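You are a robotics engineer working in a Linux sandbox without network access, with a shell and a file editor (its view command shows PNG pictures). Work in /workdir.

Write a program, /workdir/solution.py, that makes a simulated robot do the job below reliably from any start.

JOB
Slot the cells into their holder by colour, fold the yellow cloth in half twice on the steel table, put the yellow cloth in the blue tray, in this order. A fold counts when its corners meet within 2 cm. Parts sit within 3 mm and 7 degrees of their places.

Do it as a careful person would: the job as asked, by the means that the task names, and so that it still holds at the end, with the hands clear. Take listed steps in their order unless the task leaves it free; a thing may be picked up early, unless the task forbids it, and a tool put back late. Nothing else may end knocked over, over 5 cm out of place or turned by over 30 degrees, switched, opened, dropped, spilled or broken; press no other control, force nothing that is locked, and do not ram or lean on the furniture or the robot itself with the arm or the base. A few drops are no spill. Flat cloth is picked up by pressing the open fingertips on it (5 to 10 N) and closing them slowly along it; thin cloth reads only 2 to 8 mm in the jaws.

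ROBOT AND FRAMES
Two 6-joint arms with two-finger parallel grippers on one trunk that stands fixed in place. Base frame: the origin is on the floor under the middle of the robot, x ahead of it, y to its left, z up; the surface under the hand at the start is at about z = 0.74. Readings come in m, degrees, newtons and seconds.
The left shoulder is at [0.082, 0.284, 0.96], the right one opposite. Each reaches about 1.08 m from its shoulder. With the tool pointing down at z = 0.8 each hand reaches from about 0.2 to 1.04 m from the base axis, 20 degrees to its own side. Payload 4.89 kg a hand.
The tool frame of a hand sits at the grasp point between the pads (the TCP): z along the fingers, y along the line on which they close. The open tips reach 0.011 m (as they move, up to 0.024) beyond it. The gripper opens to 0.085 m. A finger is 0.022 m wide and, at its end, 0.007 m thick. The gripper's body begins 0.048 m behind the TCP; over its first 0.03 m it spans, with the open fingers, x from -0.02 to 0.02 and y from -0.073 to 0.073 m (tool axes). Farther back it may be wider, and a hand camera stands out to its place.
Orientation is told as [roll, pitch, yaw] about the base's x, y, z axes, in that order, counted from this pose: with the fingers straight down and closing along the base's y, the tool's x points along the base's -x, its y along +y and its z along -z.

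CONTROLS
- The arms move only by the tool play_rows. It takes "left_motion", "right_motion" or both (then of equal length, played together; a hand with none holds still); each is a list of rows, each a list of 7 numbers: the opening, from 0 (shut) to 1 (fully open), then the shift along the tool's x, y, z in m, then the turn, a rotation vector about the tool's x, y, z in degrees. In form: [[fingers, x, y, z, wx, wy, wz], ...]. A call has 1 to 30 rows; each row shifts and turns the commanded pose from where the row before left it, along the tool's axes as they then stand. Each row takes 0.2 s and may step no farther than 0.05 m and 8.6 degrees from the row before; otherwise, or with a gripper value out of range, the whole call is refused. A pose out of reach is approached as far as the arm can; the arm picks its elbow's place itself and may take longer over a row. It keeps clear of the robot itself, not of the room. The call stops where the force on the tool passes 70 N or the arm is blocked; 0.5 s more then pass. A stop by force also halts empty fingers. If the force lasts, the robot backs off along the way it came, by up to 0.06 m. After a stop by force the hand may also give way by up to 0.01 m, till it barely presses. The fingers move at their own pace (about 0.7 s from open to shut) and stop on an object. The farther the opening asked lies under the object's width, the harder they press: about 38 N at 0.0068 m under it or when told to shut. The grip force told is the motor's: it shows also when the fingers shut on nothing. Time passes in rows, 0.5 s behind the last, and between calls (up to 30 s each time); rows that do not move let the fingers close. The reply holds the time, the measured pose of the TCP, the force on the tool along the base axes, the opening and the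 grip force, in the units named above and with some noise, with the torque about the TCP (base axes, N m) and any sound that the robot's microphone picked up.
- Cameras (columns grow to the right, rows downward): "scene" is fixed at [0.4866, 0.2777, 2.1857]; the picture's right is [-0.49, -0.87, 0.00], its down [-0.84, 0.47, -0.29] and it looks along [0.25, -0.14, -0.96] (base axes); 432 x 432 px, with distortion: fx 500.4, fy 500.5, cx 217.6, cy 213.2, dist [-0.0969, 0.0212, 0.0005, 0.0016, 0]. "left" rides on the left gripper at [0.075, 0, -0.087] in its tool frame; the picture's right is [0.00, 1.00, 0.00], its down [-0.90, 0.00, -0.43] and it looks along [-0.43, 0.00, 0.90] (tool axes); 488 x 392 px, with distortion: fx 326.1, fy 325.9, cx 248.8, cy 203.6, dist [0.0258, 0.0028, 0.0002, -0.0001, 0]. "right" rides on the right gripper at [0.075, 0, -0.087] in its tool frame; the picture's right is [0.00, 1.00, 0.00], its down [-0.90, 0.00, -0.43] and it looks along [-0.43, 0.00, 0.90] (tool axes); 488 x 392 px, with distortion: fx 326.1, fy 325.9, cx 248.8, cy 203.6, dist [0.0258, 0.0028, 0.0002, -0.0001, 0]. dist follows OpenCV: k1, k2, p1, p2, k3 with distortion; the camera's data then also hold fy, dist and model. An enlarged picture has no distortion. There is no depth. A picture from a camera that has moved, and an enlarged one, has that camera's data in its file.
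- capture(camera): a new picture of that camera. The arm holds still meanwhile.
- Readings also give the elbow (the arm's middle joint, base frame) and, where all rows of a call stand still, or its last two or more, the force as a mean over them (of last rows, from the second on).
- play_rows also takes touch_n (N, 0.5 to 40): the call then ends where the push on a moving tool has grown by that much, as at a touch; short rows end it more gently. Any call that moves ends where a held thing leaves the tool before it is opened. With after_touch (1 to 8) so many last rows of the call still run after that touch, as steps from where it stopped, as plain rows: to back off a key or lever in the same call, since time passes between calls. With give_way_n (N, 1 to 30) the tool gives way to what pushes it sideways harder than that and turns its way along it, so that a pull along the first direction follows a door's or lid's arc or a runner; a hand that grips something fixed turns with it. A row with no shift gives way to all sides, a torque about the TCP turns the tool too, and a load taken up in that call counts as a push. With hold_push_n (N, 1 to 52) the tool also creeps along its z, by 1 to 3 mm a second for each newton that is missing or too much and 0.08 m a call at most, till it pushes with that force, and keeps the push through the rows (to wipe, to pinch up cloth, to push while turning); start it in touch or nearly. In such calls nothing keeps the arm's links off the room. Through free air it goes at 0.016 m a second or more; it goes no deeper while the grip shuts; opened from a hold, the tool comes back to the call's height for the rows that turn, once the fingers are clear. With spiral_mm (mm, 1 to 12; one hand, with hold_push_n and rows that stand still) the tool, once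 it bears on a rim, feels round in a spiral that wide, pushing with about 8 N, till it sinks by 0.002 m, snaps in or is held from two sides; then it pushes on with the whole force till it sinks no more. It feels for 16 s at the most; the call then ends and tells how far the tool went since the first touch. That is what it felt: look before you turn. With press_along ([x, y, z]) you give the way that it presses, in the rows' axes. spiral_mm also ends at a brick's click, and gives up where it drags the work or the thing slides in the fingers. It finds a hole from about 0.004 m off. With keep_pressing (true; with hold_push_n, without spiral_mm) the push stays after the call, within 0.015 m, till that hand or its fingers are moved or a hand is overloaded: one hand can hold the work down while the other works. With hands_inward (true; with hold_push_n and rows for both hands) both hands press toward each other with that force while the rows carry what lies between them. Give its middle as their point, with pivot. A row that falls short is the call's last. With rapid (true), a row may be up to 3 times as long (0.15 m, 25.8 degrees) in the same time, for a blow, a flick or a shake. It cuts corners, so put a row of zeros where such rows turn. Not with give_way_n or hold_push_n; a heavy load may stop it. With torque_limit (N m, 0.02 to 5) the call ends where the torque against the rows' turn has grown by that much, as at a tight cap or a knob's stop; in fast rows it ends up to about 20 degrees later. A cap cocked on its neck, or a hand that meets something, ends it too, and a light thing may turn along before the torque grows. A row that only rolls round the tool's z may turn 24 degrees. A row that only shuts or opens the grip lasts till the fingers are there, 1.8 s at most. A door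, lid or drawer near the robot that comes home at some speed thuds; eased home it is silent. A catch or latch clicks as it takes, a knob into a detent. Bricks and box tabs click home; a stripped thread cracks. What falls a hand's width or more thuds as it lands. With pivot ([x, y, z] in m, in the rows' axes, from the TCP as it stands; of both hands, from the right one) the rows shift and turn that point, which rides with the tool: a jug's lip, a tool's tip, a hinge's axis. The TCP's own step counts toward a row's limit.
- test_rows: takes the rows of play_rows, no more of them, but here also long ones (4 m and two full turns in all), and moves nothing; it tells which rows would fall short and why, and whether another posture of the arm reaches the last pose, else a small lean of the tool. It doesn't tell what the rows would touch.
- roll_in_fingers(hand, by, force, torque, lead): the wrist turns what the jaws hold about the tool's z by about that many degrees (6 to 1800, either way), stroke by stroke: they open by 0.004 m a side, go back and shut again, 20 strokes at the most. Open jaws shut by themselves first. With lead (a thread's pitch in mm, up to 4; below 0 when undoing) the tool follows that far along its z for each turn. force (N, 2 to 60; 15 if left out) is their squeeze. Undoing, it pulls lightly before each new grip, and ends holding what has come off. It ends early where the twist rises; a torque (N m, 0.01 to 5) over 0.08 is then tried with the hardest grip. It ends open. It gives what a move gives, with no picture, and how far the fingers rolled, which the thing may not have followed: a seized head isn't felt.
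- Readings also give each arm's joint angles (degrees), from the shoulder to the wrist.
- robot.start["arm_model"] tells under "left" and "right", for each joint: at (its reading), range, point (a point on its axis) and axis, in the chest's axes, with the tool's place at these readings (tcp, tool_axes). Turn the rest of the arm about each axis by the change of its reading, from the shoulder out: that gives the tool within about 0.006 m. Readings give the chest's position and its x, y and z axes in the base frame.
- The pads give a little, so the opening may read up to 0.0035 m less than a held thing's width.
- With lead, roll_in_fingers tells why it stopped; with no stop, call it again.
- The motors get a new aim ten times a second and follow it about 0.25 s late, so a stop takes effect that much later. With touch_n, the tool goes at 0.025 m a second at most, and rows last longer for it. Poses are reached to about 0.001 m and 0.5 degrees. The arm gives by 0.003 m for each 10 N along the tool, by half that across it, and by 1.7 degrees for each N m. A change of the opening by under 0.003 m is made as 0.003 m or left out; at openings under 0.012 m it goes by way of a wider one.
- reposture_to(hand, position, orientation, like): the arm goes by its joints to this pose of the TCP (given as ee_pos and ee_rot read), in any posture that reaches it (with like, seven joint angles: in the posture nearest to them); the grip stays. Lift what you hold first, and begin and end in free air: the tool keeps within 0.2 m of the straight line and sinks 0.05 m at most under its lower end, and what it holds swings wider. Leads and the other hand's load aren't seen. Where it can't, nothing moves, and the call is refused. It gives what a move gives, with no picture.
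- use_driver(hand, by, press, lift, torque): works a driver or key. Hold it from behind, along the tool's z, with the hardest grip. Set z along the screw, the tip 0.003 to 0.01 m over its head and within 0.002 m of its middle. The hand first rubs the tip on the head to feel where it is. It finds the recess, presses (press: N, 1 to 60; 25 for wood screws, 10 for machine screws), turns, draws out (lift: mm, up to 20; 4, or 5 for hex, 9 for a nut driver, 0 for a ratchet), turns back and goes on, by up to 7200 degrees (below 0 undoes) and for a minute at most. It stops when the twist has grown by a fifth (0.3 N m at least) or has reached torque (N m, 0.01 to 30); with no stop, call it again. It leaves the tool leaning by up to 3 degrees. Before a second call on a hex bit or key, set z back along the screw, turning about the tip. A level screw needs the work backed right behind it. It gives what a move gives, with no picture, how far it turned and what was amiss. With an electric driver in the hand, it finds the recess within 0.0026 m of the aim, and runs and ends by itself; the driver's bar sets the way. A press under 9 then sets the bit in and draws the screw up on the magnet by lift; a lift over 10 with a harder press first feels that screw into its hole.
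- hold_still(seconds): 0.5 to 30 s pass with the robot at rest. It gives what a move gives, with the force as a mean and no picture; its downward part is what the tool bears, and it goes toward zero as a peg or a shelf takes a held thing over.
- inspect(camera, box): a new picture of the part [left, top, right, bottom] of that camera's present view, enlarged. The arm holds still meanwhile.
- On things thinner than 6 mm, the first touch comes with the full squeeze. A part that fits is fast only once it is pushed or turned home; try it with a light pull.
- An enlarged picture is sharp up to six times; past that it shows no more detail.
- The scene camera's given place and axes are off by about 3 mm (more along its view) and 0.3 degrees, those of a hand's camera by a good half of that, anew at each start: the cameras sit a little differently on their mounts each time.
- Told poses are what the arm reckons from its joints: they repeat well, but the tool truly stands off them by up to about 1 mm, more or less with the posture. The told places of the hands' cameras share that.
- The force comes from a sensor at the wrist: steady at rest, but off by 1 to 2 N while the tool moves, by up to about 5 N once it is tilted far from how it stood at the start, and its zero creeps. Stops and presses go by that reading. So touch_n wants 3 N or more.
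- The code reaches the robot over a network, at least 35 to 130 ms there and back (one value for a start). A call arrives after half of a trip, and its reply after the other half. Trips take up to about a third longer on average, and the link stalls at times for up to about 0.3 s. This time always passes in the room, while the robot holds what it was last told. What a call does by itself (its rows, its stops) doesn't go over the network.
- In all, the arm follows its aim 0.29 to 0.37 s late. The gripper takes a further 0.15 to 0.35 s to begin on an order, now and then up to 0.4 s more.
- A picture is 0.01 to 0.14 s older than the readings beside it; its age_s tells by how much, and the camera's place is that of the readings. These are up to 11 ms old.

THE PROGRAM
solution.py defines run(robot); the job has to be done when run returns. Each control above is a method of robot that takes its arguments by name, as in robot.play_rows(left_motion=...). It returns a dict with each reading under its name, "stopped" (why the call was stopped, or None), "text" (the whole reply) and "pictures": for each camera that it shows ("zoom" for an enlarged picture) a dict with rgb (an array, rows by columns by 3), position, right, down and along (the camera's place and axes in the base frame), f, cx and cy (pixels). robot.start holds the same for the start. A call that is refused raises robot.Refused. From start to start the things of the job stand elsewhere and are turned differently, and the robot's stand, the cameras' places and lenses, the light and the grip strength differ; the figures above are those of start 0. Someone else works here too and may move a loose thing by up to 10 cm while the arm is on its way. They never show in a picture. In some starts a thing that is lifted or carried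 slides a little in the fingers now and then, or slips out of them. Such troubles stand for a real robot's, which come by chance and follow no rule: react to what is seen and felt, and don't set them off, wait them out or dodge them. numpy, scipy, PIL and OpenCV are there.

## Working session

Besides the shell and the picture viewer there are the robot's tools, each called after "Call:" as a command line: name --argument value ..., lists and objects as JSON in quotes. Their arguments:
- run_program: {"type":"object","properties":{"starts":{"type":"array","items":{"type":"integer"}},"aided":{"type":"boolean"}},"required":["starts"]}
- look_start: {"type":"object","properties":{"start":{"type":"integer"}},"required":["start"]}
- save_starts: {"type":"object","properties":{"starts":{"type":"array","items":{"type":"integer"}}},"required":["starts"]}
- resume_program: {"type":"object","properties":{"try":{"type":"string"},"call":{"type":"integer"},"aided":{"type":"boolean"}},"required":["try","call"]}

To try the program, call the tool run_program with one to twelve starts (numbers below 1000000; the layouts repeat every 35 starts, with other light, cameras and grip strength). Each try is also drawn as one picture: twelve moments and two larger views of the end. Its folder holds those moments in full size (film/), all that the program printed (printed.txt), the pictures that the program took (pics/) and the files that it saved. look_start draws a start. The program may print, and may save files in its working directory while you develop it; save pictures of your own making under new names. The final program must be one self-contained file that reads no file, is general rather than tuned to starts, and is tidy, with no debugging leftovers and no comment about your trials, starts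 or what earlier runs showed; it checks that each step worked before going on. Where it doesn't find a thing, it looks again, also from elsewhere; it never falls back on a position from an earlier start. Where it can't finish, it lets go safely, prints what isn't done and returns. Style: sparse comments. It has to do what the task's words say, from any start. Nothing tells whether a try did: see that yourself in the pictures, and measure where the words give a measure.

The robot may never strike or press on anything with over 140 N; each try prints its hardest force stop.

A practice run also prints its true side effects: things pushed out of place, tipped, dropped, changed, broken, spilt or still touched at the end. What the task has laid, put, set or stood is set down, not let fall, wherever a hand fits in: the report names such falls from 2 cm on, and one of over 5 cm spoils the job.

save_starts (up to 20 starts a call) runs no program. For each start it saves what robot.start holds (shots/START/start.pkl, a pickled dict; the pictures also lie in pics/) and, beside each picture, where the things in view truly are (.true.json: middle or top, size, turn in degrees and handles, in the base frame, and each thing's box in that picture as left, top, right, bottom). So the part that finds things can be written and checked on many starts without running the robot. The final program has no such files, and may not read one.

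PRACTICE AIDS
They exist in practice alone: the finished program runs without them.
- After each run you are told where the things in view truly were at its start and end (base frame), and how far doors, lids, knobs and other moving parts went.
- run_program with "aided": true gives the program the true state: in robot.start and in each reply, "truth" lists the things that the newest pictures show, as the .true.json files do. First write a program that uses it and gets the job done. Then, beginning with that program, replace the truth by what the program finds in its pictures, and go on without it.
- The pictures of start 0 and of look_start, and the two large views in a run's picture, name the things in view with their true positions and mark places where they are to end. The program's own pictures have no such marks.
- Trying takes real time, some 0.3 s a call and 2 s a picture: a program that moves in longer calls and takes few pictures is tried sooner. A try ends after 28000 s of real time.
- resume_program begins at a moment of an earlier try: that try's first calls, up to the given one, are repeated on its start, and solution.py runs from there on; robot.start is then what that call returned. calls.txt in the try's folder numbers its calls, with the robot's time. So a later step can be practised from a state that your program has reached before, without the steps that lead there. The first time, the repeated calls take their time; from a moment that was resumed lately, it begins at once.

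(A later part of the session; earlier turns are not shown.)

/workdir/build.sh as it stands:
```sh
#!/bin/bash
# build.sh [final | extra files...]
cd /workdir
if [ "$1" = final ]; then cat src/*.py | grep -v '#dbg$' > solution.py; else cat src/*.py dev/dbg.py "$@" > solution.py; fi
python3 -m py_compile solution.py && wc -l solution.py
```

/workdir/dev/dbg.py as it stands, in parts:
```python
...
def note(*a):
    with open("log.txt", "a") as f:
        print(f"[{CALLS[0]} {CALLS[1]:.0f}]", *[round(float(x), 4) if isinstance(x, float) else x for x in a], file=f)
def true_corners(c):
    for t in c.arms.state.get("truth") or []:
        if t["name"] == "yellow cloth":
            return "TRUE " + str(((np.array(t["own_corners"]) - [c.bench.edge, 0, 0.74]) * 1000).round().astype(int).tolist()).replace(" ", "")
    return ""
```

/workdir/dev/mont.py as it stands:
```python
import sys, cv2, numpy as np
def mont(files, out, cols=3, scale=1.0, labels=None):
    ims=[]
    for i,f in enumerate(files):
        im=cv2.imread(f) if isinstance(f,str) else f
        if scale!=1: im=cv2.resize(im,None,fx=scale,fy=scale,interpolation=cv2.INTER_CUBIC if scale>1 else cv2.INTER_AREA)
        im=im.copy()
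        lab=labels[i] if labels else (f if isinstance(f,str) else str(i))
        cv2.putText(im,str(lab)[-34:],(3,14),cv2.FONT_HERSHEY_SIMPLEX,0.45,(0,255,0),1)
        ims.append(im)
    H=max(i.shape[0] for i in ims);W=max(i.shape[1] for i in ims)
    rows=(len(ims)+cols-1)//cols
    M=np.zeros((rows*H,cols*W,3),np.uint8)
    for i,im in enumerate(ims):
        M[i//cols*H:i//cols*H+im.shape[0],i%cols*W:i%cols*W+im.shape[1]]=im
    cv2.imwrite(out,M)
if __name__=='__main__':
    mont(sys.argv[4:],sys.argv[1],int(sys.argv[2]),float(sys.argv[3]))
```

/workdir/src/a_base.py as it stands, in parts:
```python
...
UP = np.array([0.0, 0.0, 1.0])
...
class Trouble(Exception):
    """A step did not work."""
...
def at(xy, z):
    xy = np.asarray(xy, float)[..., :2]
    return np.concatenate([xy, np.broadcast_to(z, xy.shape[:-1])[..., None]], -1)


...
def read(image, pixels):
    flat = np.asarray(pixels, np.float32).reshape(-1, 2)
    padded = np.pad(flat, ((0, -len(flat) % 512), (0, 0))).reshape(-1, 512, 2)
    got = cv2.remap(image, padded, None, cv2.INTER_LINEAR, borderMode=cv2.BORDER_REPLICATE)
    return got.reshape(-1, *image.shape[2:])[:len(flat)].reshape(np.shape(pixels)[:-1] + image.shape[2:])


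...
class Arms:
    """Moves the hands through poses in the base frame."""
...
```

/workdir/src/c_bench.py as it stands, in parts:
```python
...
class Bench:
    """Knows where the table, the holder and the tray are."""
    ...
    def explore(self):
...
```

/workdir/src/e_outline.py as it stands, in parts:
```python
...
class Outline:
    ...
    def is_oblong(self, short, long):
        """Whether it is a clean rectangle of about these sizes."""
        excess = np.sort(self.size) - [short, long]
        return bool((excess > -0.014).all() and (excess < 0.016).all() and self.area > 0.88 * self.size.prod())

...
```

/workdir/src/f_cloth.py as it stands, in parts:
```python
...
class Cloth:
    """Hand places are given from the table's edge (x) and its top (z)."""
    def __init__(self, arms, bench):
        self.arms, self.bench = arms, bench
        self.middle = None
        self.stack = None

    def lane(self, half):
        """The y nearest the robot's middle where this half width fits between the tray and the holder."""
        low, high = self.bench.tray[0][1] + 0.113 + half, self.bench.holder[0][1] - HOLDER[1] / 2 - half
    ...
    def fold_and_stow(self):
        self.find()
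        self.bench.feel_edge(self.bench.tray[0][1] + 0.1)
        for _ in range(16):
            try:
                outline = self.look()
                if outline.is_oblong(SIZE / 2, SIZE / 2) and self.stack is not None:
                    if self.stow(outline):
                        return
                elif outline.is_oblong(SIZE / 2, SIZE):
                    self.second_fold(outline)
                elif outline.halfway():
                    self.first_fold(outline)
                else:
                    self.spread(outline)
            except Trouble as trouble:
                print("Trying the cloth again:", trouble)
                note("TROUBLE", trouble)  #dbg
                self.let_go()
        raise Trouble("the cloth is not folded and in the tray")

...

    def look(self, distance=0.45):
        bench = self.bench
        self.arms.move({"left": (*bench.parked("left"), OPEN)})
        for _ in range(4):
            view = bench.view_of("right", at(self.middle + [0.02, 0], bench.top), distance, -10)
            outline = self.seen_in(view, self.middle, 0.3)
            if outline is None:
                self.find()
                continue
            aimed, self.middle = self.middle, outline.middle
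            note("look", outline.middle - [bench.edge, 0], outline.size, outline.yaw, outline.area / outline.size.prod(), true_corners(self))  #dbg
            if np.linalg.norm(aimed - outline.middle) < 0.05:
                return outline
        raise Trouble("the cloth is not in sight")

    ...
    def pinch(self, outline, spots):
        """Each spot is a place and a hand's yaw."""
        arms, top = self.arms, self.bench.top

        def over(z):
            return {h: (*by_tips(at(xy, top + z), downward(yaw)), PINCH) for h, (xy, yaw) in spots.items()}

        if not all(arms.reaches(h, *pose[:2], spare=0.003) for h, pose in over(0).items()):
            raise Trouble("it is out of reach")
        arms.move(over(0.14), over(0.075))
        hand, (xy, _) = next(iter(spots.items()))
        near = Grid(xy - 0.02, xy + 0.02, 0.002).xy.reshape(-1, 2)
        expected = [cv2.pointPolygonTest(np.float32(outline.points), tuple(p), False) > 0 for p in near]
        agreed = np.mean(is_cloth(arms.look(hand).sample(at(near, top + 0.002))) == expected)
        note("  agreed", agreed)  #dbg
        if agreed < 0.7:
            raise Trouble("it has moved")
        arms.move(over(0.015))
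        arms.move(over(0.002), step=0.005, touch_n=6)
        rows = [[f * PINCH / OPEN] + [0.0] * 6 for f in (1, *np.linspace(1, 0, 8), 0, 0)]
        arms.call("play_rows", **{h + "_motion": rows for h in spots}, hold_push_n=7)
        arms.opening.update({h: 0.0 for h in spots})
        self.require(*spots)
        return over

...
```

View /workdir/runs/022_start11/film.png

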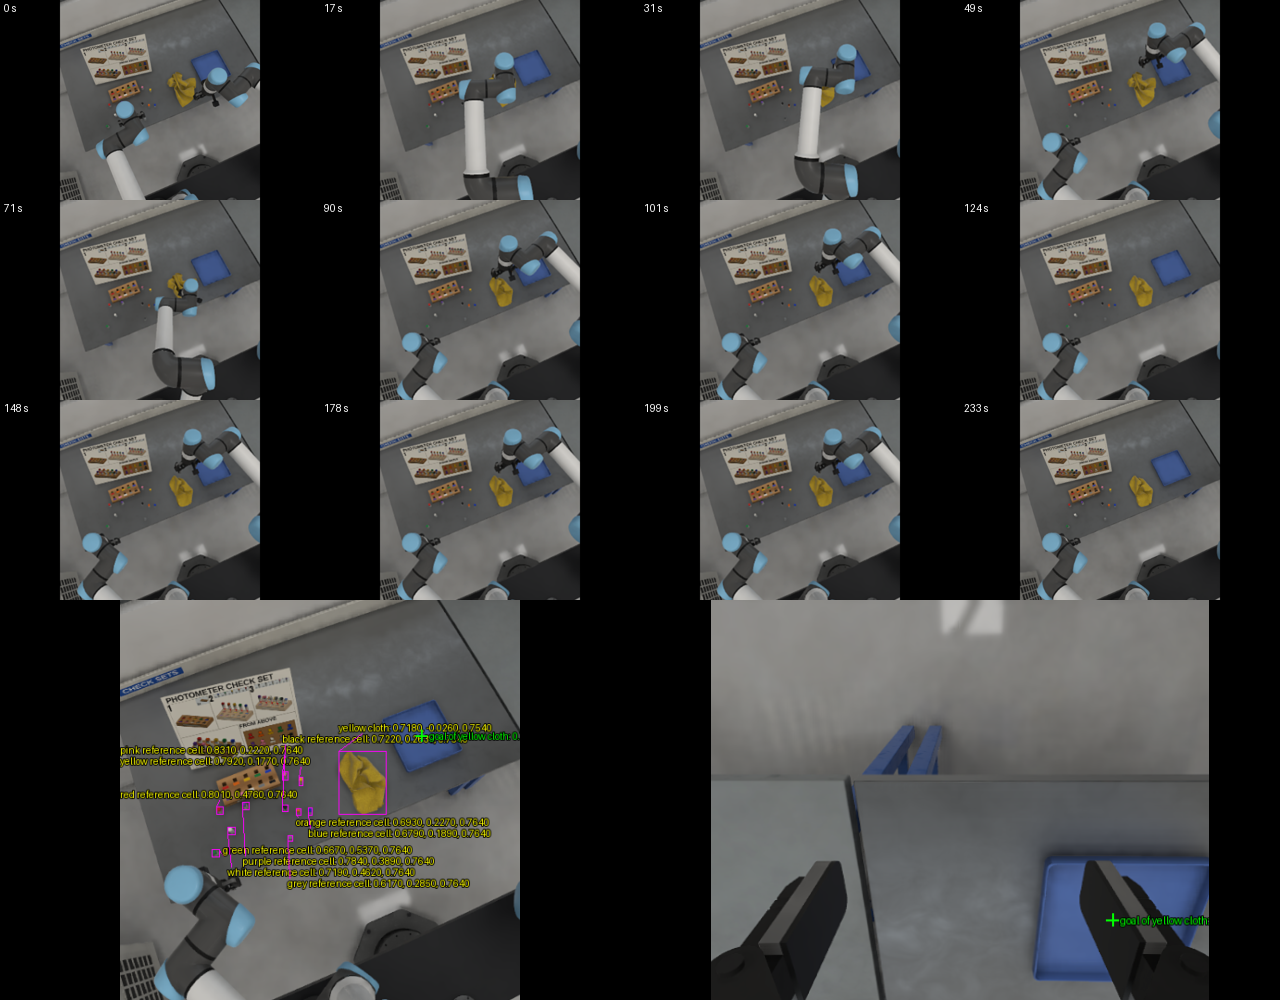

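```bash
cd /workdir && cat dev/lib1.py | head -220; cat dev/pre.py | head -80
```

```text
import time, pickle
import cv2
import numpy as np
from scipy.spatial.transform import Rotation as Rot
np.set_printoptions(precision=4, suppress=True, linewidth=200)
DOWN = np.diag([-1.0, 1.0, -1.0])
HANDS = ("left", "right")
TOP=0.74; TIP=0.0245
LOG=[]
T0=time.time()
def log(*a):
    with open("log.txt","a") as f: print(*a,file=f)
def unit(v): v=np.array(v,float); return v/np.linalg.norm(v)
def rot(roll=0, pitch=0, yaw=0):
    return Rot.from_euler("xyz", [roll, pitch, yaw], degrees=True).as_matrix() @ DOWN
def tipped(p,R):
    """TCP for the lowest part of the tips at p."""
    drop=0.011*abs(R[2,0])
    return np.array(p,float)-R[:,2]*TIP+[0,0,drop]
def remark(rep):
    return " | ".join(l for l in rep["text"].split("\n") if not l.startswith(("left_","right_","time","chest","left joints","right joints")))[:400]
class Bot:
    strict=True
    def __init__(s, robot):
        s.r = robot; s.last = dict(robot.start); s.grip = {h: (0.0 if s.last[h+"_gripper_force"]>10 else min(1.0, s.last[h + "_gripper_width"] / 0.085)) for h in HANDS}; s.shots = {}
    def pose(s, h):
        return np.array(s.last[h + "_ee_pos"]), rot(*s.last[h + "_ee_rot"])
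    def note(s, rep):
        s.last.update(rep); return rep
    def path(s, ways, step=0.045, turn=8.0, hold=0, **kw):
        """ways: list of {hand:(p,R[,grip])} ; optional key step"""
        hands=[h for h in HANDS if any(h in w for w in ways)]
        at={h:s.pose(h) for h in hands}; rows={h:[] for h in hands}
        for way in ways:
            n=way.get("rows",1); plan={}
            for h in hands:
                p0,R0=at[h]; g=way.get(h,(None,None))
                p1 = p0 if g[0] is None else np.array(g[0], float)
                R1 = R0 if g[1] is None else g[1]
                if len(g) > 2: s.grip[h] = g[2]
                w = Rot.from_matrix(R0.T @ R1).as_rotvec()
                n = max(n, int(np.ceil(np.linalg.norm(p1 - p0) / way.get("step",step))), int(np.ceil(np.degrees(np.linalg.norm(w)) / turn)))
                plan[h] = (p0, R0, p1, w); at[h]=(p1,R1)
            for h, (p0, R0, p1, w) in plan.items():
                rows[h] += [[float(x) for x in [s.grip[h], *((R0 @ Rot.from_rotvec(w * i / n).as_matrix()).T @ (p1 - p0) / n), *np.degrees(w / n)]] for i in range(n)]
        for h in hands: rows[h] += [[float(s.grip[h]), 0, 0, 0, 0, 0, 0]] * hold
        for i in range(0, len(rows[hands[0]]), 30):
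            rep = s.note(s.r.play_rows(**{h + "_motion": r[i:i + 30] for h, r in rows.items()}, **kw))
            if rep["stopped"]: log("stopped:", rep["stopped"][:110]); break
        for h in hands:
            e=np.linalg.norm(s.pose(h)[0]-at[h][0])
            if e>0.008 and not rep["stopped"] and "hold_push_n" not in kw:
                log("SHORT",h,round(e,4),remark(rep),rep["left_joint angles"],rep["right_joint angles"])
                if s.strict: raise RuntimeError("short "+remark(rep))
        return rep
    def move(s, step=0.045, turn=8.0, hold=0, **kw):
        way={h: kw.pop(h) for h in HANDS if h in kw}
        return s.path([way],step,turn,hold,**kw)
    def shot(s, cam, name=None, box=None):
        rep = s.note(s.r.capture(camera=cam) if box is None else s.r.inspect(camera=cam, box=box))
        p = rep["pictures"][cam if box is None else "zoom"]
        if name: s.shots[name] = p
        return p
    def dump(s):
        pickle.dump(s.shots, open("shots.pkl", "wb"))
    def show(b,tag):
        L=b.last; log(tag, L["time"], *[(L[h+"_ee_pos"], L[h+"_contact_force"],L[h+"_gripper_width"], L[h+"_gripper_force"]) for h in HANDS], round(time.time()-T0))
    def truth(b,name="yellow cloth"):
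        for t in (b.last.get("truth") or []):
            if t["name"]==name: return t
    def pinch(b,spots,w=0.042,press=7,n=8):
        """spots {hand:(xy,R)}"""
        g=w/0.085
        b.path([{h:(tipped([*xy,TOP+0.06],R),R,g) for h,(xy,R) in spots.items()},
                {**{h:(tipped([*xy,TOP+0.002],R),R,g) for h,(xy,R) in spots.items()},"step":0.02}]); b.show("down")
        rows=[[float(x),0,0,0,0,0,0] for x in [g,*np.linspace(g,0,n),0,0]]
        b.note(b.r.play_rows(**{h+"_motion":rows for h in spots},hold_push_n=press))
        for h in spots: b.grip[h]=0
        b.show("shut")
    def stretch(b,force=2.0,most=0.08):
        for i in range(int(most/0.006)):
            (pl,_),(pr,_)=b.pose("left"),b.pose("right"); u=unit(pl-pr)
            f=(np.array(b.last["right_contact_force"])-b.last["left_contact_force"])@u/2
            if f>force: break
            d=0.006 if f<0.7 else 0.002
            b.move(left=(pl+d*u,None),right=(pr-d*u,None))
        b.show("stretched")
        return np.linalg.norm(b.pose("left")[0]-b.pose("right")[0])
def corners(b):
    t=b.truth(); C=np.array(t["own_corners"]); 
    log("cloth",C.tolist(),"open",t["lies_open"],"top",t["top_z"],{k:v for k,v in t.items() if k not in("name","own_corners","corners","lies_open","top_z","centre")})
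    return C
def survey(b,E,Y,x=0.12,z=1.08):
    b.move(left=([E+0.05,Y+0.33,1.0],rot()),right=([E+x,Y-0.04,z],rot(0,8,0),1.0))
    b.shot("right")
    return corners(b)
def lean(yaw,tilt):
    return rot(0,-tilt,yaw)
def gaps(C):
    D=np.linalg.norm(C[:,None]-C[None],axis=2); return round(D.max(),4)
def first_fold(b,xend=0.17):
    tray=b.truth("cel tray")["top"]; E=tray[0]-0.21; Y=tray[1]+0.34; y=Y-0.04
    t=b.truth(); C=np.array(t["own_corners"])[:,:2]; m=np.array(t["centre"][:2])
    pl=C[3]+0.028*unit(m-C[3]); pr=C[2]+0.025*unit(m-C[2]+[-0.03,0])
    e=pl-pr; yaw=np.degrees(np.arctan2(e[1],e[0]))-90
    R=rot(0,0,yaw)
    b.pinch({"left":(pl,R),"right":(pr,R)})
    b.path([dict(left=([*pl,0.85],R),right=([*pr,0.85],R),step=0.025),dict(left=([E+0.05,y+0.115,1.1],rot()),right=([E+0.05,y-0.115,1.1],rot()))],step=0.035); b.show("up")
    d=b.stretch()/2
    def both(x,z,R,d,R2=None,**k): return dict(left=(tipped([x,y+d,z],R),R),right=(tipped([x,y-d,z],R if R2 is None else R2),R if R2 is None else R2),**k)
    Rt=rot(0,-25,0)
    b.path([both(E-0.06,1.08,rot(),d),both(E-0.06,0.92,rot(),d),both(E+0.12,0.82,Rt,d,step=0.03),both(E+0.29,0.75,Rt,d,step=0.03)]); b.show("laid")
    b.path([dict(left=(None,None,0.4),right=(None,None,0.4),rows=3),both(E+0.29,0.85,Rt,d)])
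    C=survey(b,E,Y)[:,:2]
    L=np.linalg.norm(C[0]-C[1]); log("L",L)
    v=unit(C[0]-C[1]); u=np.array([v[1],-v[0]])
    pl=C[0]+u*L/2-v*0.016; pr=C[1]+u*L/2+v*0.016
    yaw=np.degrees(np.arctan2(u[1],u[0]))
    Rl=rot(0,0,yaw-90); Rr=rot(0,0,yaw+90)
    b.move(left=([pl[0],pl[1],0.9],Rl,0.5),right=([pr[0],pr[1],0.9],Rr,0.5))
    b.pinch({"left":(pl,Rl),"right":(pr,Rr)})
    d=L/2-0.012
    Rl2,Rr2=rot(0,0,-90),rot(0,0,90)
    b.path([dict(left=([*pl,0.80],Rl),right=([*pr,0.80],Rr),step=0.015),dict(left=([*pl,0.95],Rl),right=([*pr,0.95],Rr),step=0.03),both(E-0.04,0.93,Rl2,d,Rr2)],step=0.035); b.show("up")
    b.path([both(E-0.04,0.84,Rl2,d,Rr2),both(E+0.08,0.78,Rl2,d,Rr2),both(E+xend,0.748,Rl2,d,Rr2)],step=0.025); b.show("laid")
    b.path([dict(left=(None,None,0.25),right=(None,None,0.25),rows=3),both(E+xend,0.85,Rl2,d,Rr2,step=0.03)])
    C=survey(b,E,Y,0.1,0.98)
    return tray,E,Y,y,C,int(round(m[0]*1000))
```

```bash
cd /workdir && python3 dev/mont.py view/a.png 3 1 runs/022_start11/pics/038_right.png runs/022_start11/pics/040_left.png runs/022_start11/pics/057_right.png runs/022_start1/pics/038_right.png runs/022_start6/pics/038_right.png runs/022_start19/pics/038_right.png
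```

```text
(no output)
```

View /workdir/view/a.png

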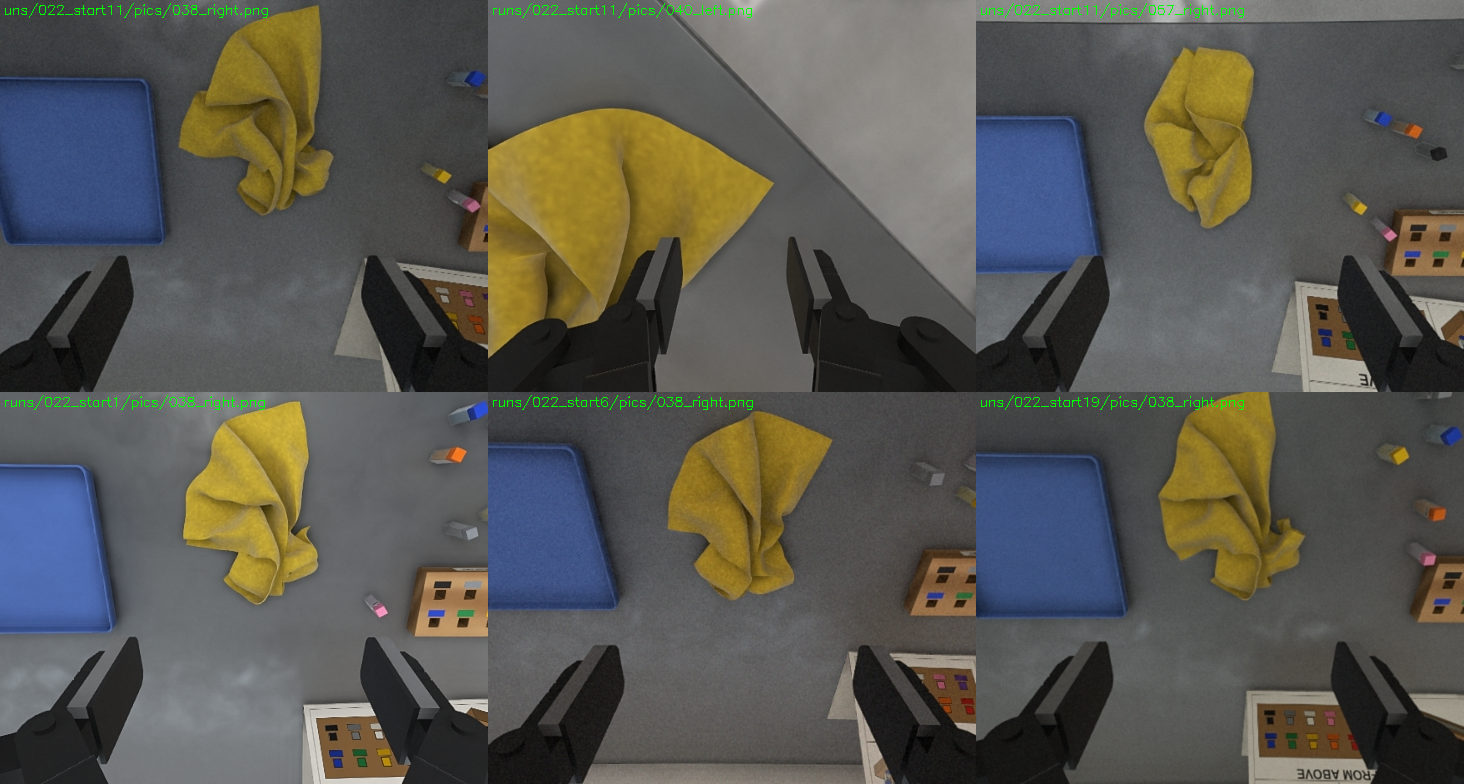

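```bash
cd /workdir && tail -30 runs/021_start12/solution.py; ls shots | tr '\n' ' '; cat dev/e12.py; cat dev/pre2.py
```

```text
    bench.explore()
    Cells(arms, bench).slot_all()


import time
np.set_printoptions(precision=4, suppress=True, linewidth=250, legacy="1.25")
CALLS = [0, 0.0]
_call = Arms.call
def _counted(self, name, **args):
    reply = _call(self, name, **args)
    CALLS[0] += 1; CALLS[1] = reply.get("time", CALLS[1])
    return reply
Arms.call = _counted
def note(*a):
    with open("log.txt", "a") as f:
        print(f"[{CALLS[0]} {CALLS[1]:.0f}]", *[round(float(x), 4) if isinstance(x, float) else x for x in a], file=f)

def run(robot):
    a=Arms(robot); rng=np.random.default_rng(0)
    a.move({"left":([0.8,0.25,0.9],downward(),0.02)},rest=4)
    c=a.pose("left")[0].copy(); out=[]
    def step(d,n=1,rest=0,**k):
        nonlocal c
        t=np.array(d)@downward()/n
        a.call("play_rows",left_motion=[[0.25,*t,0,0,0]]*n+[[0.25,0,0,0,0,0,0]]*rest,**k); c=c+d
        out.append(f"{d} {n} {rest} {((a.pose('left')[0]-c)*1e3).round(1)} {a.state['left_ee_rot']}")
    step([0,0,0]); step([0.08,0.05,0],3); step([0,0,0]); step([0,0,0],1,4); step([0,0,-0.022],2); step([0,0,0]); step([0,0,-0.004]); step([0,0,-0.008],2,touch_n=5)
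    step([0.0005,0,0]); step([0.0005,0,0]); step([-0.0005,0,0]);step([-0.0005,0,0]); step([0,0.0005,0]); step([0,0.0005,0]); step([0,-0.0005,0]); step([0,-0.0005,0])
    step([-0.1,-0.1,0.03],4,2); step([0,0,-0.022],2,2); step([0,0,-0.004]);  step([0.1,0.15,0.03],5,0); step([0,0,-0.022],2,0); step([0,0,-0.004])
    print("\n".join(out))
0 1 10 11 12 13 14 15 16 17 18 19 2 20 21 22 23 24 25 26 27 28 29 3 30 31 32 33 34 4 5 6 7 8 9 def held(b,*hs):
    for h in hs:
        if b.last[h+"_gripper_width"]<0.0008: raise RuntimeError("empty "+h)
def tiplen(w): f=w/0.085; return 0.0245-0.0135*(0.8*f*f+0.2*f)
def lower(p,R,w):
    up=R[:,1]*np.sign(R[2,1]); return np.array(p,float)+up*w/2-R[:,2]*tiplen(w)
def scoop(b,spots,w=0.05):
    """spots {hand:(tip xy,R)}"""
    def at(dx,z,w,g=None,**k): return {**{h:(lower([p[0]+dx,p[1],TOP+z],R,w),R,(w if g is None else g)/0.085) for h,(p,R) in spots.items()},**k}
    b.path([at(-0.05,0.04,w),at(-0.035,-0.03,w),at(0.001,-0.03,w,step=0.02),at(0,0.002,w,step=0.01)]); b.show("under"); b.shot("right")
    ws=np.linspace(w,0,8)
    b.path([at(0,0.002,max(a,0.003),c) for a,c in zip(ws,list(ws[1:])+[0])],hold=2); b.show("clamped"); b.shot("right")
    held(b,*spots)
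def feel_edge(b,E,y):
    R=rot(0,0,0)
    b.path([dict(right=([E-0.04,y,0.82],R,0.0)),dict(right=([E-0.035,y,0.752],R))])
    b.path([dict(right=([E+0.0,y,0.752],R))],step=0.004,touch_n=4); b.show("edge")
    print("edge",round(b.pose("right")[0][0]+0.011-E,4),b.last["right_contact_force"])
    b.path([dict(right=([E-0.04,y,0.755],R)),dict(right=([E-0.04,y,0.85],R,1.0))])
def second_fold(b,tray,E,Y,y,C):
    C=C[:,:2]
    mid=C.mean(0); v=unit(C[0]+C[3]-C[1]-C[2]); u=np.array([v[1],-v[0]]); yaw=np.degrees(np.arctan2(u[1],u[0]))
    slide(b,mid+u*0.079,yaw,[E+0.1575-0.033,y],92)
    C=survey(b,E,Y,0.08,1.0); print("turned",(C-[E,y,0]).round(3).tolist())
    yr=(C[0,1]+C[3,1])/2; yc=yr+0.079; d=0.079-0.02
    def at(x,z,dip,g=None,**k):
        return {**{h:(tip([E+x,yc+SIDE[h]*d,TOP+z],front(h,15,dip)),front(h,15,dip))+(() if g is None else (g,)) for h in HANDS},**k}
    b.path([dict(right=([E-0.05,yc-0.15,0.95],rot(0,0,90),0.6),left=([E-0.05,yc+0.15,0.95],rot(0,0,-90),0.6))])
    scoop(b,{h:([E-0.013,yc+SIDE[h]*d],front(h,15,26)) for h in HANDS})
    b.path([at(0.0,0.06,45),at(0.03,0.2,70),at(0.0,0.31,90),at(-0.05,0.31,90)],step=0.03); b.show("hang")
    b.path([at(-0.05,0.2,90),at(0.1,0.13,80),at(0.295,0.05,60)],step=0.025); b.show("drag")
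    b.path([at(0.2,0.09,60),at(0.12,0.06,65),at(0.06,0.04,70)],step=0.02); b.shot("left"); b.shot("right"); print("hover",(corners(b)-[E,yc,0]).round(3).tolist())
    b.path([at(0.045,0.018,70)],step=0.01); b.show("back")
    b.path([at(0.045,0.018,70,g) for g in (0.2,0.4,0.6,0.8)],hold=2); b.shot("right"); print("open",(corners(b)-[E,yc,0]).round(3).tolist())
    b.path([at(0.04,0.06,70,step=0.02),dict(right=([E-0.02,yc-0.15,0.95],rot(0,0,90),1.0),left=([E-0.02,yc+0.2,0.95],rot(0,0,-90),1.0))])
    C=survey(b,E,Y,0.05,0.93); print("gap2",gaps(C),(C-[E,yc,0]).round(3).tolist())
    return C
def transfer(b,tray,E,Y,y,C):
    K=C[:,:2].mean(0); c=K+0.079
    slide(b,c,0,[E-0.04+0.1117,y],-46)
    C=survey(b,E,Y,0.0,0.93); print("slid",gaps(C),(C-[E,y,0]).round(3).tolist())
    yc=C[:,1].mean()
    def one(p,dip,yaw=0,g=None,**k):
        R=front("right",0,dip,yaw); return dict(right=(tip(p,R),R)+(() if g is None else (g,)),**k)
    b.path([dict(right=([E-0.05,yc,0.95],rot(0,0,90),0.6))])
    scoop(b,{"right":([E-0.01,yc],front("right",0,26))})
    b.path([one([E,yc,TOP+0.06],45),one([E+0.03,yc,TOP+0.17],70),one([E+0.05,yc,TOP+0.24],90)],step=0.025); b.show("hang")
    T=np.array([tray[0],tray[1],0.744]); e=unit([1,1,0]); up=np.array([0,0,1])
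    b.path([one(T+e*0.09+up*0.24,90,45),one(T+e*0.085+up*0.185,90,45)],step=0.03)
    q=T-e*0.07+up*0.016
    b.path([one(T+e*0.04+up*0.135,80,45),one(T-e*0.02+up*0.07,70,45),one(q,70,45)],step=0.015); b.show("laid")
    b.path([one(q,70,45,g) for g in (0.2,0.4,0.6,0.75)],hold=2); b.show("opened"); b.shot("right"); corners(b)
    b.path([one(q+up*0.05,70,45,step=0.015),dict(right=([T[0]-0.05,T[1],0.96],rot(),1))])
    b.shot("right"); C=corners(b); print("gap3",gaps(C),(C-T).round(3).tolist())
def run(robot):
    b = Bot(robot)
    tray,E,Y,y,C,var=first_fold(b)
    print("gap1",(C[3]-C[0]).round(3),(C[2]-C[1]).round(3))
    feel_edge(b,E,y)
    C=second_fold(b,tray,E,Y,y,C)
    if gaps(C)<0.05: transfer(b,tray,E,Y,y,C)
SIDE={"left":1,"right":-1}
def front(h,toe,dip,yaw=0):
    """jaws closing up and down, toed in by toe, then dipped about the base y"""
    s=SIDE[h]
    R=(Rot.from_euler("yz",[dip,yaw],degrees=True)*Rot.from_euler("yz",[-90,-s*toe],degrees=True)).as_matrix()
    return R@rot(0,0,-90*s)
def tip(p,R): return np.array(p,float)-R[:,2]*TIP
def slide(b,c,yaw,c2,yaw2,h="right",press=4,w=1.0):
    R=rot(0,0,yaw)
    b.path([{h:([*c,0.81],R,w)},{h:([*c,TOP+0.011+0.006],R),"step":0.02}])
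    b.path([{h:(None,None),"rows":3}],hold_push_n=press)
    z=b.pose(h)[0][2]
    b.path([{h:([*c2,z],rot(0,0,yaw2))}],turn=5,step=0.015,hold_push_n=press); b.show("slid")
    b.path([{h:([*c2,0.80],None),"step":0.03}])

def layout(b):
    if b.truth("blue tray") is None or b.truth() is None: b.shot("right")
    if b.truth("blue tray") is None: b.shot("scene")
    tray=b.truth("blue tray")["centre"]; E=tray[0]-0.21; Y=tray[1]+0.34
    return tray,E,Y,Y-0.04
```

```bash
cd /workdir && python3 - <<'E'
import re
p='src/f_cloth.py'; s=open(p).read()
s=s.replace("def look(self, distance=0.45):","def look(self, distance=0.5):").replace("at(self.middle + [0.02, 0], bench.top), distance, -10)","at(self.middle, bench.top), distance, -10)")
s=s.replace("""        if agreed < 0.7:
            raise Trouble("it has moved")
""","""        self.doubted = agreed < 0.7 and not self.doubted
        if self.doubted:
            raise Trouble("it has moved")
""").replace("        self.stack = None\n\n    def lane","        self.stack = None\n        self.doubted = False\n\n    def lane")
open(p,'w').write(s)
p='src/e_outline.py'; s=open(p).read()
s=s.replace("(excess > -0.014).all()","(excess > [-0.014, -0.04]).all()")
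open(p,'w').write(s)
E
cat > dev/clothonly.py <<'E'

def run(robot):
    arms = Arms(robot)
    bench = Bench(arms)
    bench.explore()
    cloth = Cloth(arms, bench)
    try:
        cloth.fold_and_stow()
    except Trouble as t:
        print("GAVE UP", t)
    arms.look("right")
    note("END", true_corners(cloth))
E
sed -i 's/for _ in range(16):/for _ in range(8):/' src/f_cloth.py
./build.sh dev/clothonly.py
```

```text
1375 solution.py
```

Call:
run_program --starts '[6,1,22,16]' --aided true

```text
start 6: the program ran to its end; ended at 214 s after 96 calls; force stops 0; side effects: none; picture: runs/023_start6/film.png
truly, at the start (base frame, m): red reference cell middle [0.743, 0.354, 0.764], turned 6.0 degrees; orange reference cell middle [0.819, 0.481, 0.764], turned 132.0 degrees; yellow reference cell middle [0.833, 0.265, 0.764], turned 70.0 degrees; green reference cell middle [0.809, 0.551, 0.764], turned 152.0 degrees; blue reference cell middle [0.791, 0.377, 0.764], turned -122.0 degrees; purple reference cell middle [0.72, 0.411, 0.764], turned 61.0 degrees; pink reference cell middle [0.798, 0.262, 0.764], turned -124.0 degrees; white reference cell middle [0.793, 0.418, 0.764], turned -19.0 degrees; grey reference cell middle [0.805, 0.203, 0.764], turned 92.0 degrees; black reference cell middle [0.824, 0.333, 0.764], turned -99.0 degrees; yellow cloth middle [0.885, -0.003, 0.759], its own corners [[0.896, 0.045, 0.741], [0.941, -0.061, 0.741], [0.881, -0.102, 0.741], [0.774, 0.098, 0.741]], 31% lying open; steel table top [1.074, 0.04, 0.74], turned -90.0 degrees; cel tray top [0.89, -0.3, 0.744], turned -90.0 degrees
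truly, at the end (base frame, m): red reference cell middle [0.743, 0.354, 0.764], turned 6.0 degrees; orange reference cell middle [0.819, 0.481, 0.764], turned 132.0 degrees; yellow reference cell middle [0.833, 0.265, 0.764], turned 70.0 degrees; green reference cell middle [0.809, 0.551, 0.764], turned 152.0 degrees; blue reference cell middle [0.791, 0.377, 0.764], turned -122.0 degrees; purple reference cell middle [0.72, 0.411, 0.764], turned 61.0 degrees; pink reference cell middle [0.798, 0.262, 0.764], turned -124.0 degrees; white reference cell middle [0.793, 0.418, 0.764], turned -19.0 degrees; grey reference cell middle [0.805, 0.203, 0.764], turned 92.0 degrees; black reference cell middle [0.824, 0.333, 0.764], turned -99.0 degrees; yellow cloth middle [0.964, 0.0, 0.745], its own corners [[0.974, 0.161, 0.746], [0.947, -0.134, 0.76], [0.954, -0.136, 0.745], [0.949, 0.142, 0.747]], 34% lying open; steel table top [1.074, 0.04, 0.74], turned -90.0 degrees; cel tray top [0.89, -0.3, 0.744], turned -90.0 degrees
Trying the cloth again: it is out of reach
Trying the cloth again: it is out of reach
Trying the cloth again: it is out of reach
Trying the cloth again: it is out of reach
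Trying the cloth again: it is out of reach
GAVE UP the cloth is not folded and in the tray

start 1: the program ran to its end; ended at 213 s after 101 calls; force stops 0; side effects: none; picture: runs/023_start1/film.png
truly, at the start (base frame, m): red reference cell middle [0.859, 0.511, 0.764], turned 95.0 degrees; orange reference cell middle [0.67, 0.192, 0.764], turned 160.0 degrees; yellow reference cell middle [0.74, 0.27, 0.764], turned -51.0 degrees; green reference cell middle [0.722, 0.491, 0.764], turned -72.0 degrees; blue reference cell middle [0.627, 0.205, 0.764], turned 122.0 degrees; purple reference cell middle [0.672, 0.29, 0.764], turned 136.0 degrees; pink reference cell middle [0.86, 0.135, 0.764], turned -57.0 degrees; white reference cell middle [0.689, 0.461, 0.764], turned 90.0 degrees; black reference cell middle [0.633, 0.253, 0.764], turned 58.0 degrees; yellow cloth middle [0.759, -0.023, 0.758], its own corners [[0.753, 0.042, 0.742], [0.835, -0.063, 0.741], [0.778, -0.127, 0.741], [0.608, 0.02, 0.741]], 31% lying open; steel table top [0.974, -0.01, 0.74], turned -90.0 degrees; cel tray top [0.79, -0.35, 0.744], turned -90.0 degrees; wooden cell holder middle [0.86, 0.3, 0.753], turned -90.0 degrees; blue tray middle [0.79, -0.35, 0.751], turned -90.0 degrees
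truly, at the end (base frame, m): red reference cell middle [0.859, 0.511, 0.764], turned 95.0 degrees; green reference cell middle [0.722, 0.491, 0.764], turned -72.0 degrees; white reference cell middle [0.689, 0.461, 0.764], turned 90.0 degrees; yellow cloth middle [0.791, -0.352, 0.75], its own corners [[0.725, -0.419, 0.755], [0.714, -0.42, 0.746], [0.714, -0.418, 0.75], [0.727, -0.417, 0.753]], 26% lying open; steel table top [0.974, -0.01, 0.74], turned -90.0 degrees; cel tray top [0.79, -0.35, 0.744], turned -90.0 degrees; blue tray middle [0.79, -0.35, 0.751], turned -90.0 degrees

start 22: the program ran to its end; ended at 172 s after 73 calls; force stops 0; side effects: cel cloth is still touched; picture: runs/023_start22/film.png
truly, at the start (base frame, m): red reference cell middle [0.676, 0.312, 0.764], turned -23.0 degrees; orange reference cell middle [0.712, 0.326, 0.764], turned 180.0 degrees; yellow reference cell middle [0.634, 0.057, 0.764], turned 162.0 degrees; green reference cell middle [0.615, 0.319, 0.764], turned 74.0 degrees; blue reference cell middle [0.735, 0.098, 0.764], turned 173.0 degrees; purple reference cell middle [0.812, 0.331, 0.764], turned 47.0 degrees; pink reference cell middle [0.775, 0.238, 0.764], turned 105.0 degrees; white reference cell middle [0.665, 0.204, 0.764], turned -66.0 degrees; grey reference cell middle [0.729, 0.156, 0.764], turned -41.0 degrees; black reference cell middle [0.688, 0.174, 0.764], turned -7.0 degrees; yellow cloth middle [0.757, -0.149, 0.759], its own corners [[0.75, -0.098, 0.741], [0.844, -0.176, 0.741], [0.798, -0.243, 0.741], [0.607, -0.095, 0.741]], 31% lying open; steel table top [0.974, -0.11, 0.74], turned -90.0 degrees; cel tray top [0.79, -0.45, 0.744], turned -90.0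 degrees
truly, at the end (base frame, m): red reference cell middle [0.676, 0.312, 0.764], turned -23.0 degrees; orange reference cell middle [0.712, 0.326, 0.764], turned 180.0 degrees; yellow reference cell middle [0.634, 0.057, 0.764], turned 162.0 degrees; green reference cell middle [0.615, 0.319, 0.764], turned 74.0 degrees; blue reference cell middle [0.735, 0.098, 0.764], turned 173.0 degrees; purple reference cell middle [0.812, 0.331, 0.764], turned 47.0 degrees; pink reference cell middle [0.775, 0.238, 0.764], turned 105.0 degrees; white reference cell middle [0.665, 0.204, 0.764], turned -66.0 degrees; grey reference cell middle [0.729, 0.156, 0.764], turned -41.0 degrees; yellow cloth middle [0.725, -0.055, 0.752], its own corners [[0.738, -0.09, 0.751], [0.751, -0.08, 0.741], [0.638, -0.104, 0.741], [0.693, -0.078, 0.769]], 24% lying open; steel table top [0.974, -0.11, 0.74], turned -90.0 degrees; cel tray top [0.79, -0.45, 0.744], turned -90.0 degrees; wooden cell holder middle [0.86, 0.2, 0.753], turned -90.0 degrees; blue tray middle [0.79, -0.45, 0.751], turned -90.0 degrees; leaflet middle [1.139, 0.093, 0.873], turned -103.0 degrees
Trying the cloth again: stopped in row 12 (left hand): the held thing left the tool; the commanded pose is now the measured one
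Trying the cloth again: stopped in row 4 (left hand): the held thing left the tool; the commanded pose is now the measured one
Trying the cloth again: a hand fell short of its goal
GAVE UP a hand fell short of its goal

start 16: the program ran to its end; ended at 255 s after 121 calls; force stops 0; side effects: none; picture: runs/023_start16/film.png
truly, at the start (base frame, m): red reference cell middle [0.812, 0.563, 0.764], turned -3.0 degrees; orange reference cell middle [0.764, 0.471, 0.764], turned -123.0 degrees; yellow reference cell middle [0.788, 0.297, 0.764], turned 160.0 degrees; green reference cell middle [0.688, 0.488, 0.764], turned -166.0 degrees; blue reference cell middle [0.667, 0.241, 0.764], turned 60.0 degrees; purple reference cell middle [0.612, 0.296, 0.764], turned -166.0 degrees; pink reference cell middle [0.721, 0.356, 0.764], turned -171.0 degrees; white reference cell middle [0.644, 0.366, 0.764], turned -61.0 degrees; grey reference cell middle [0.706, 0.137, 0.764], turned -145.0 degrees; black reference cell middle [0.735, 0.257, 0.764], turned -75.0 degrees; yellow cloth middle [0.78, -0.036, 0.758], its own corners [[0.8, 0.0, 0.741], [0.832, -0.101, 0.741], [0.767, -0.138, 0.741], [0.689, 0.083, 0.741]], 31% lying open; steel table top [0.974, 0.04, 0.74], turned -90.0 degrees; cel tray top [0.79, -0.3, 0.744], turned -90.0 degrees
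truly, at the end (base frame, m): red reference cell middle [0.812, 0.563, 0.764], turned -3.0 degrees; orange reference cell middle [0.764, 0.471, 0.764], turned -123.0 degrees; yellow reference cell middle [0.788, 0.297, 0.764], turned 160.0 degrees; green reference cell middle [0.688, 0.488, 0.764], turned -166.0 degrees; blue reference cell middle [0.667, 0.241, 0.764], turned 60.0 degrees; purple reference cell middle [0.612, 0.296, 0.764], turned -166.0 degrees; pink reference cell middle [0.721, 0.356, 0.764], turned -171.0 degrees; white reference cell middle [0.644, 0.366, 0.764], turned -61.0 degrees; grey reference cell middle [0.771, 0.154, 0.746], turned -84.0 degrees; black reference cell middle [0.735, 0.257, 0.764], turned -75.0 degrees; yellow cloth middle [0.796, -0.302, 0.749], its own corners [[0.722, -0.359, 0.757], [0.721, -0.373, 0.758], [0.719, -0.374, 0.746], [0.728, -0.357, 0.76]], 26% lying open; steel table top [0.974, 0.04, 0.74], turned -90.0 degrees; cel tray top [0.79, -0.3, 0.744], turned -90.0 degrees; blue tray middle [0.79, -0.3, 0.751], turned -90.0 degrees
```

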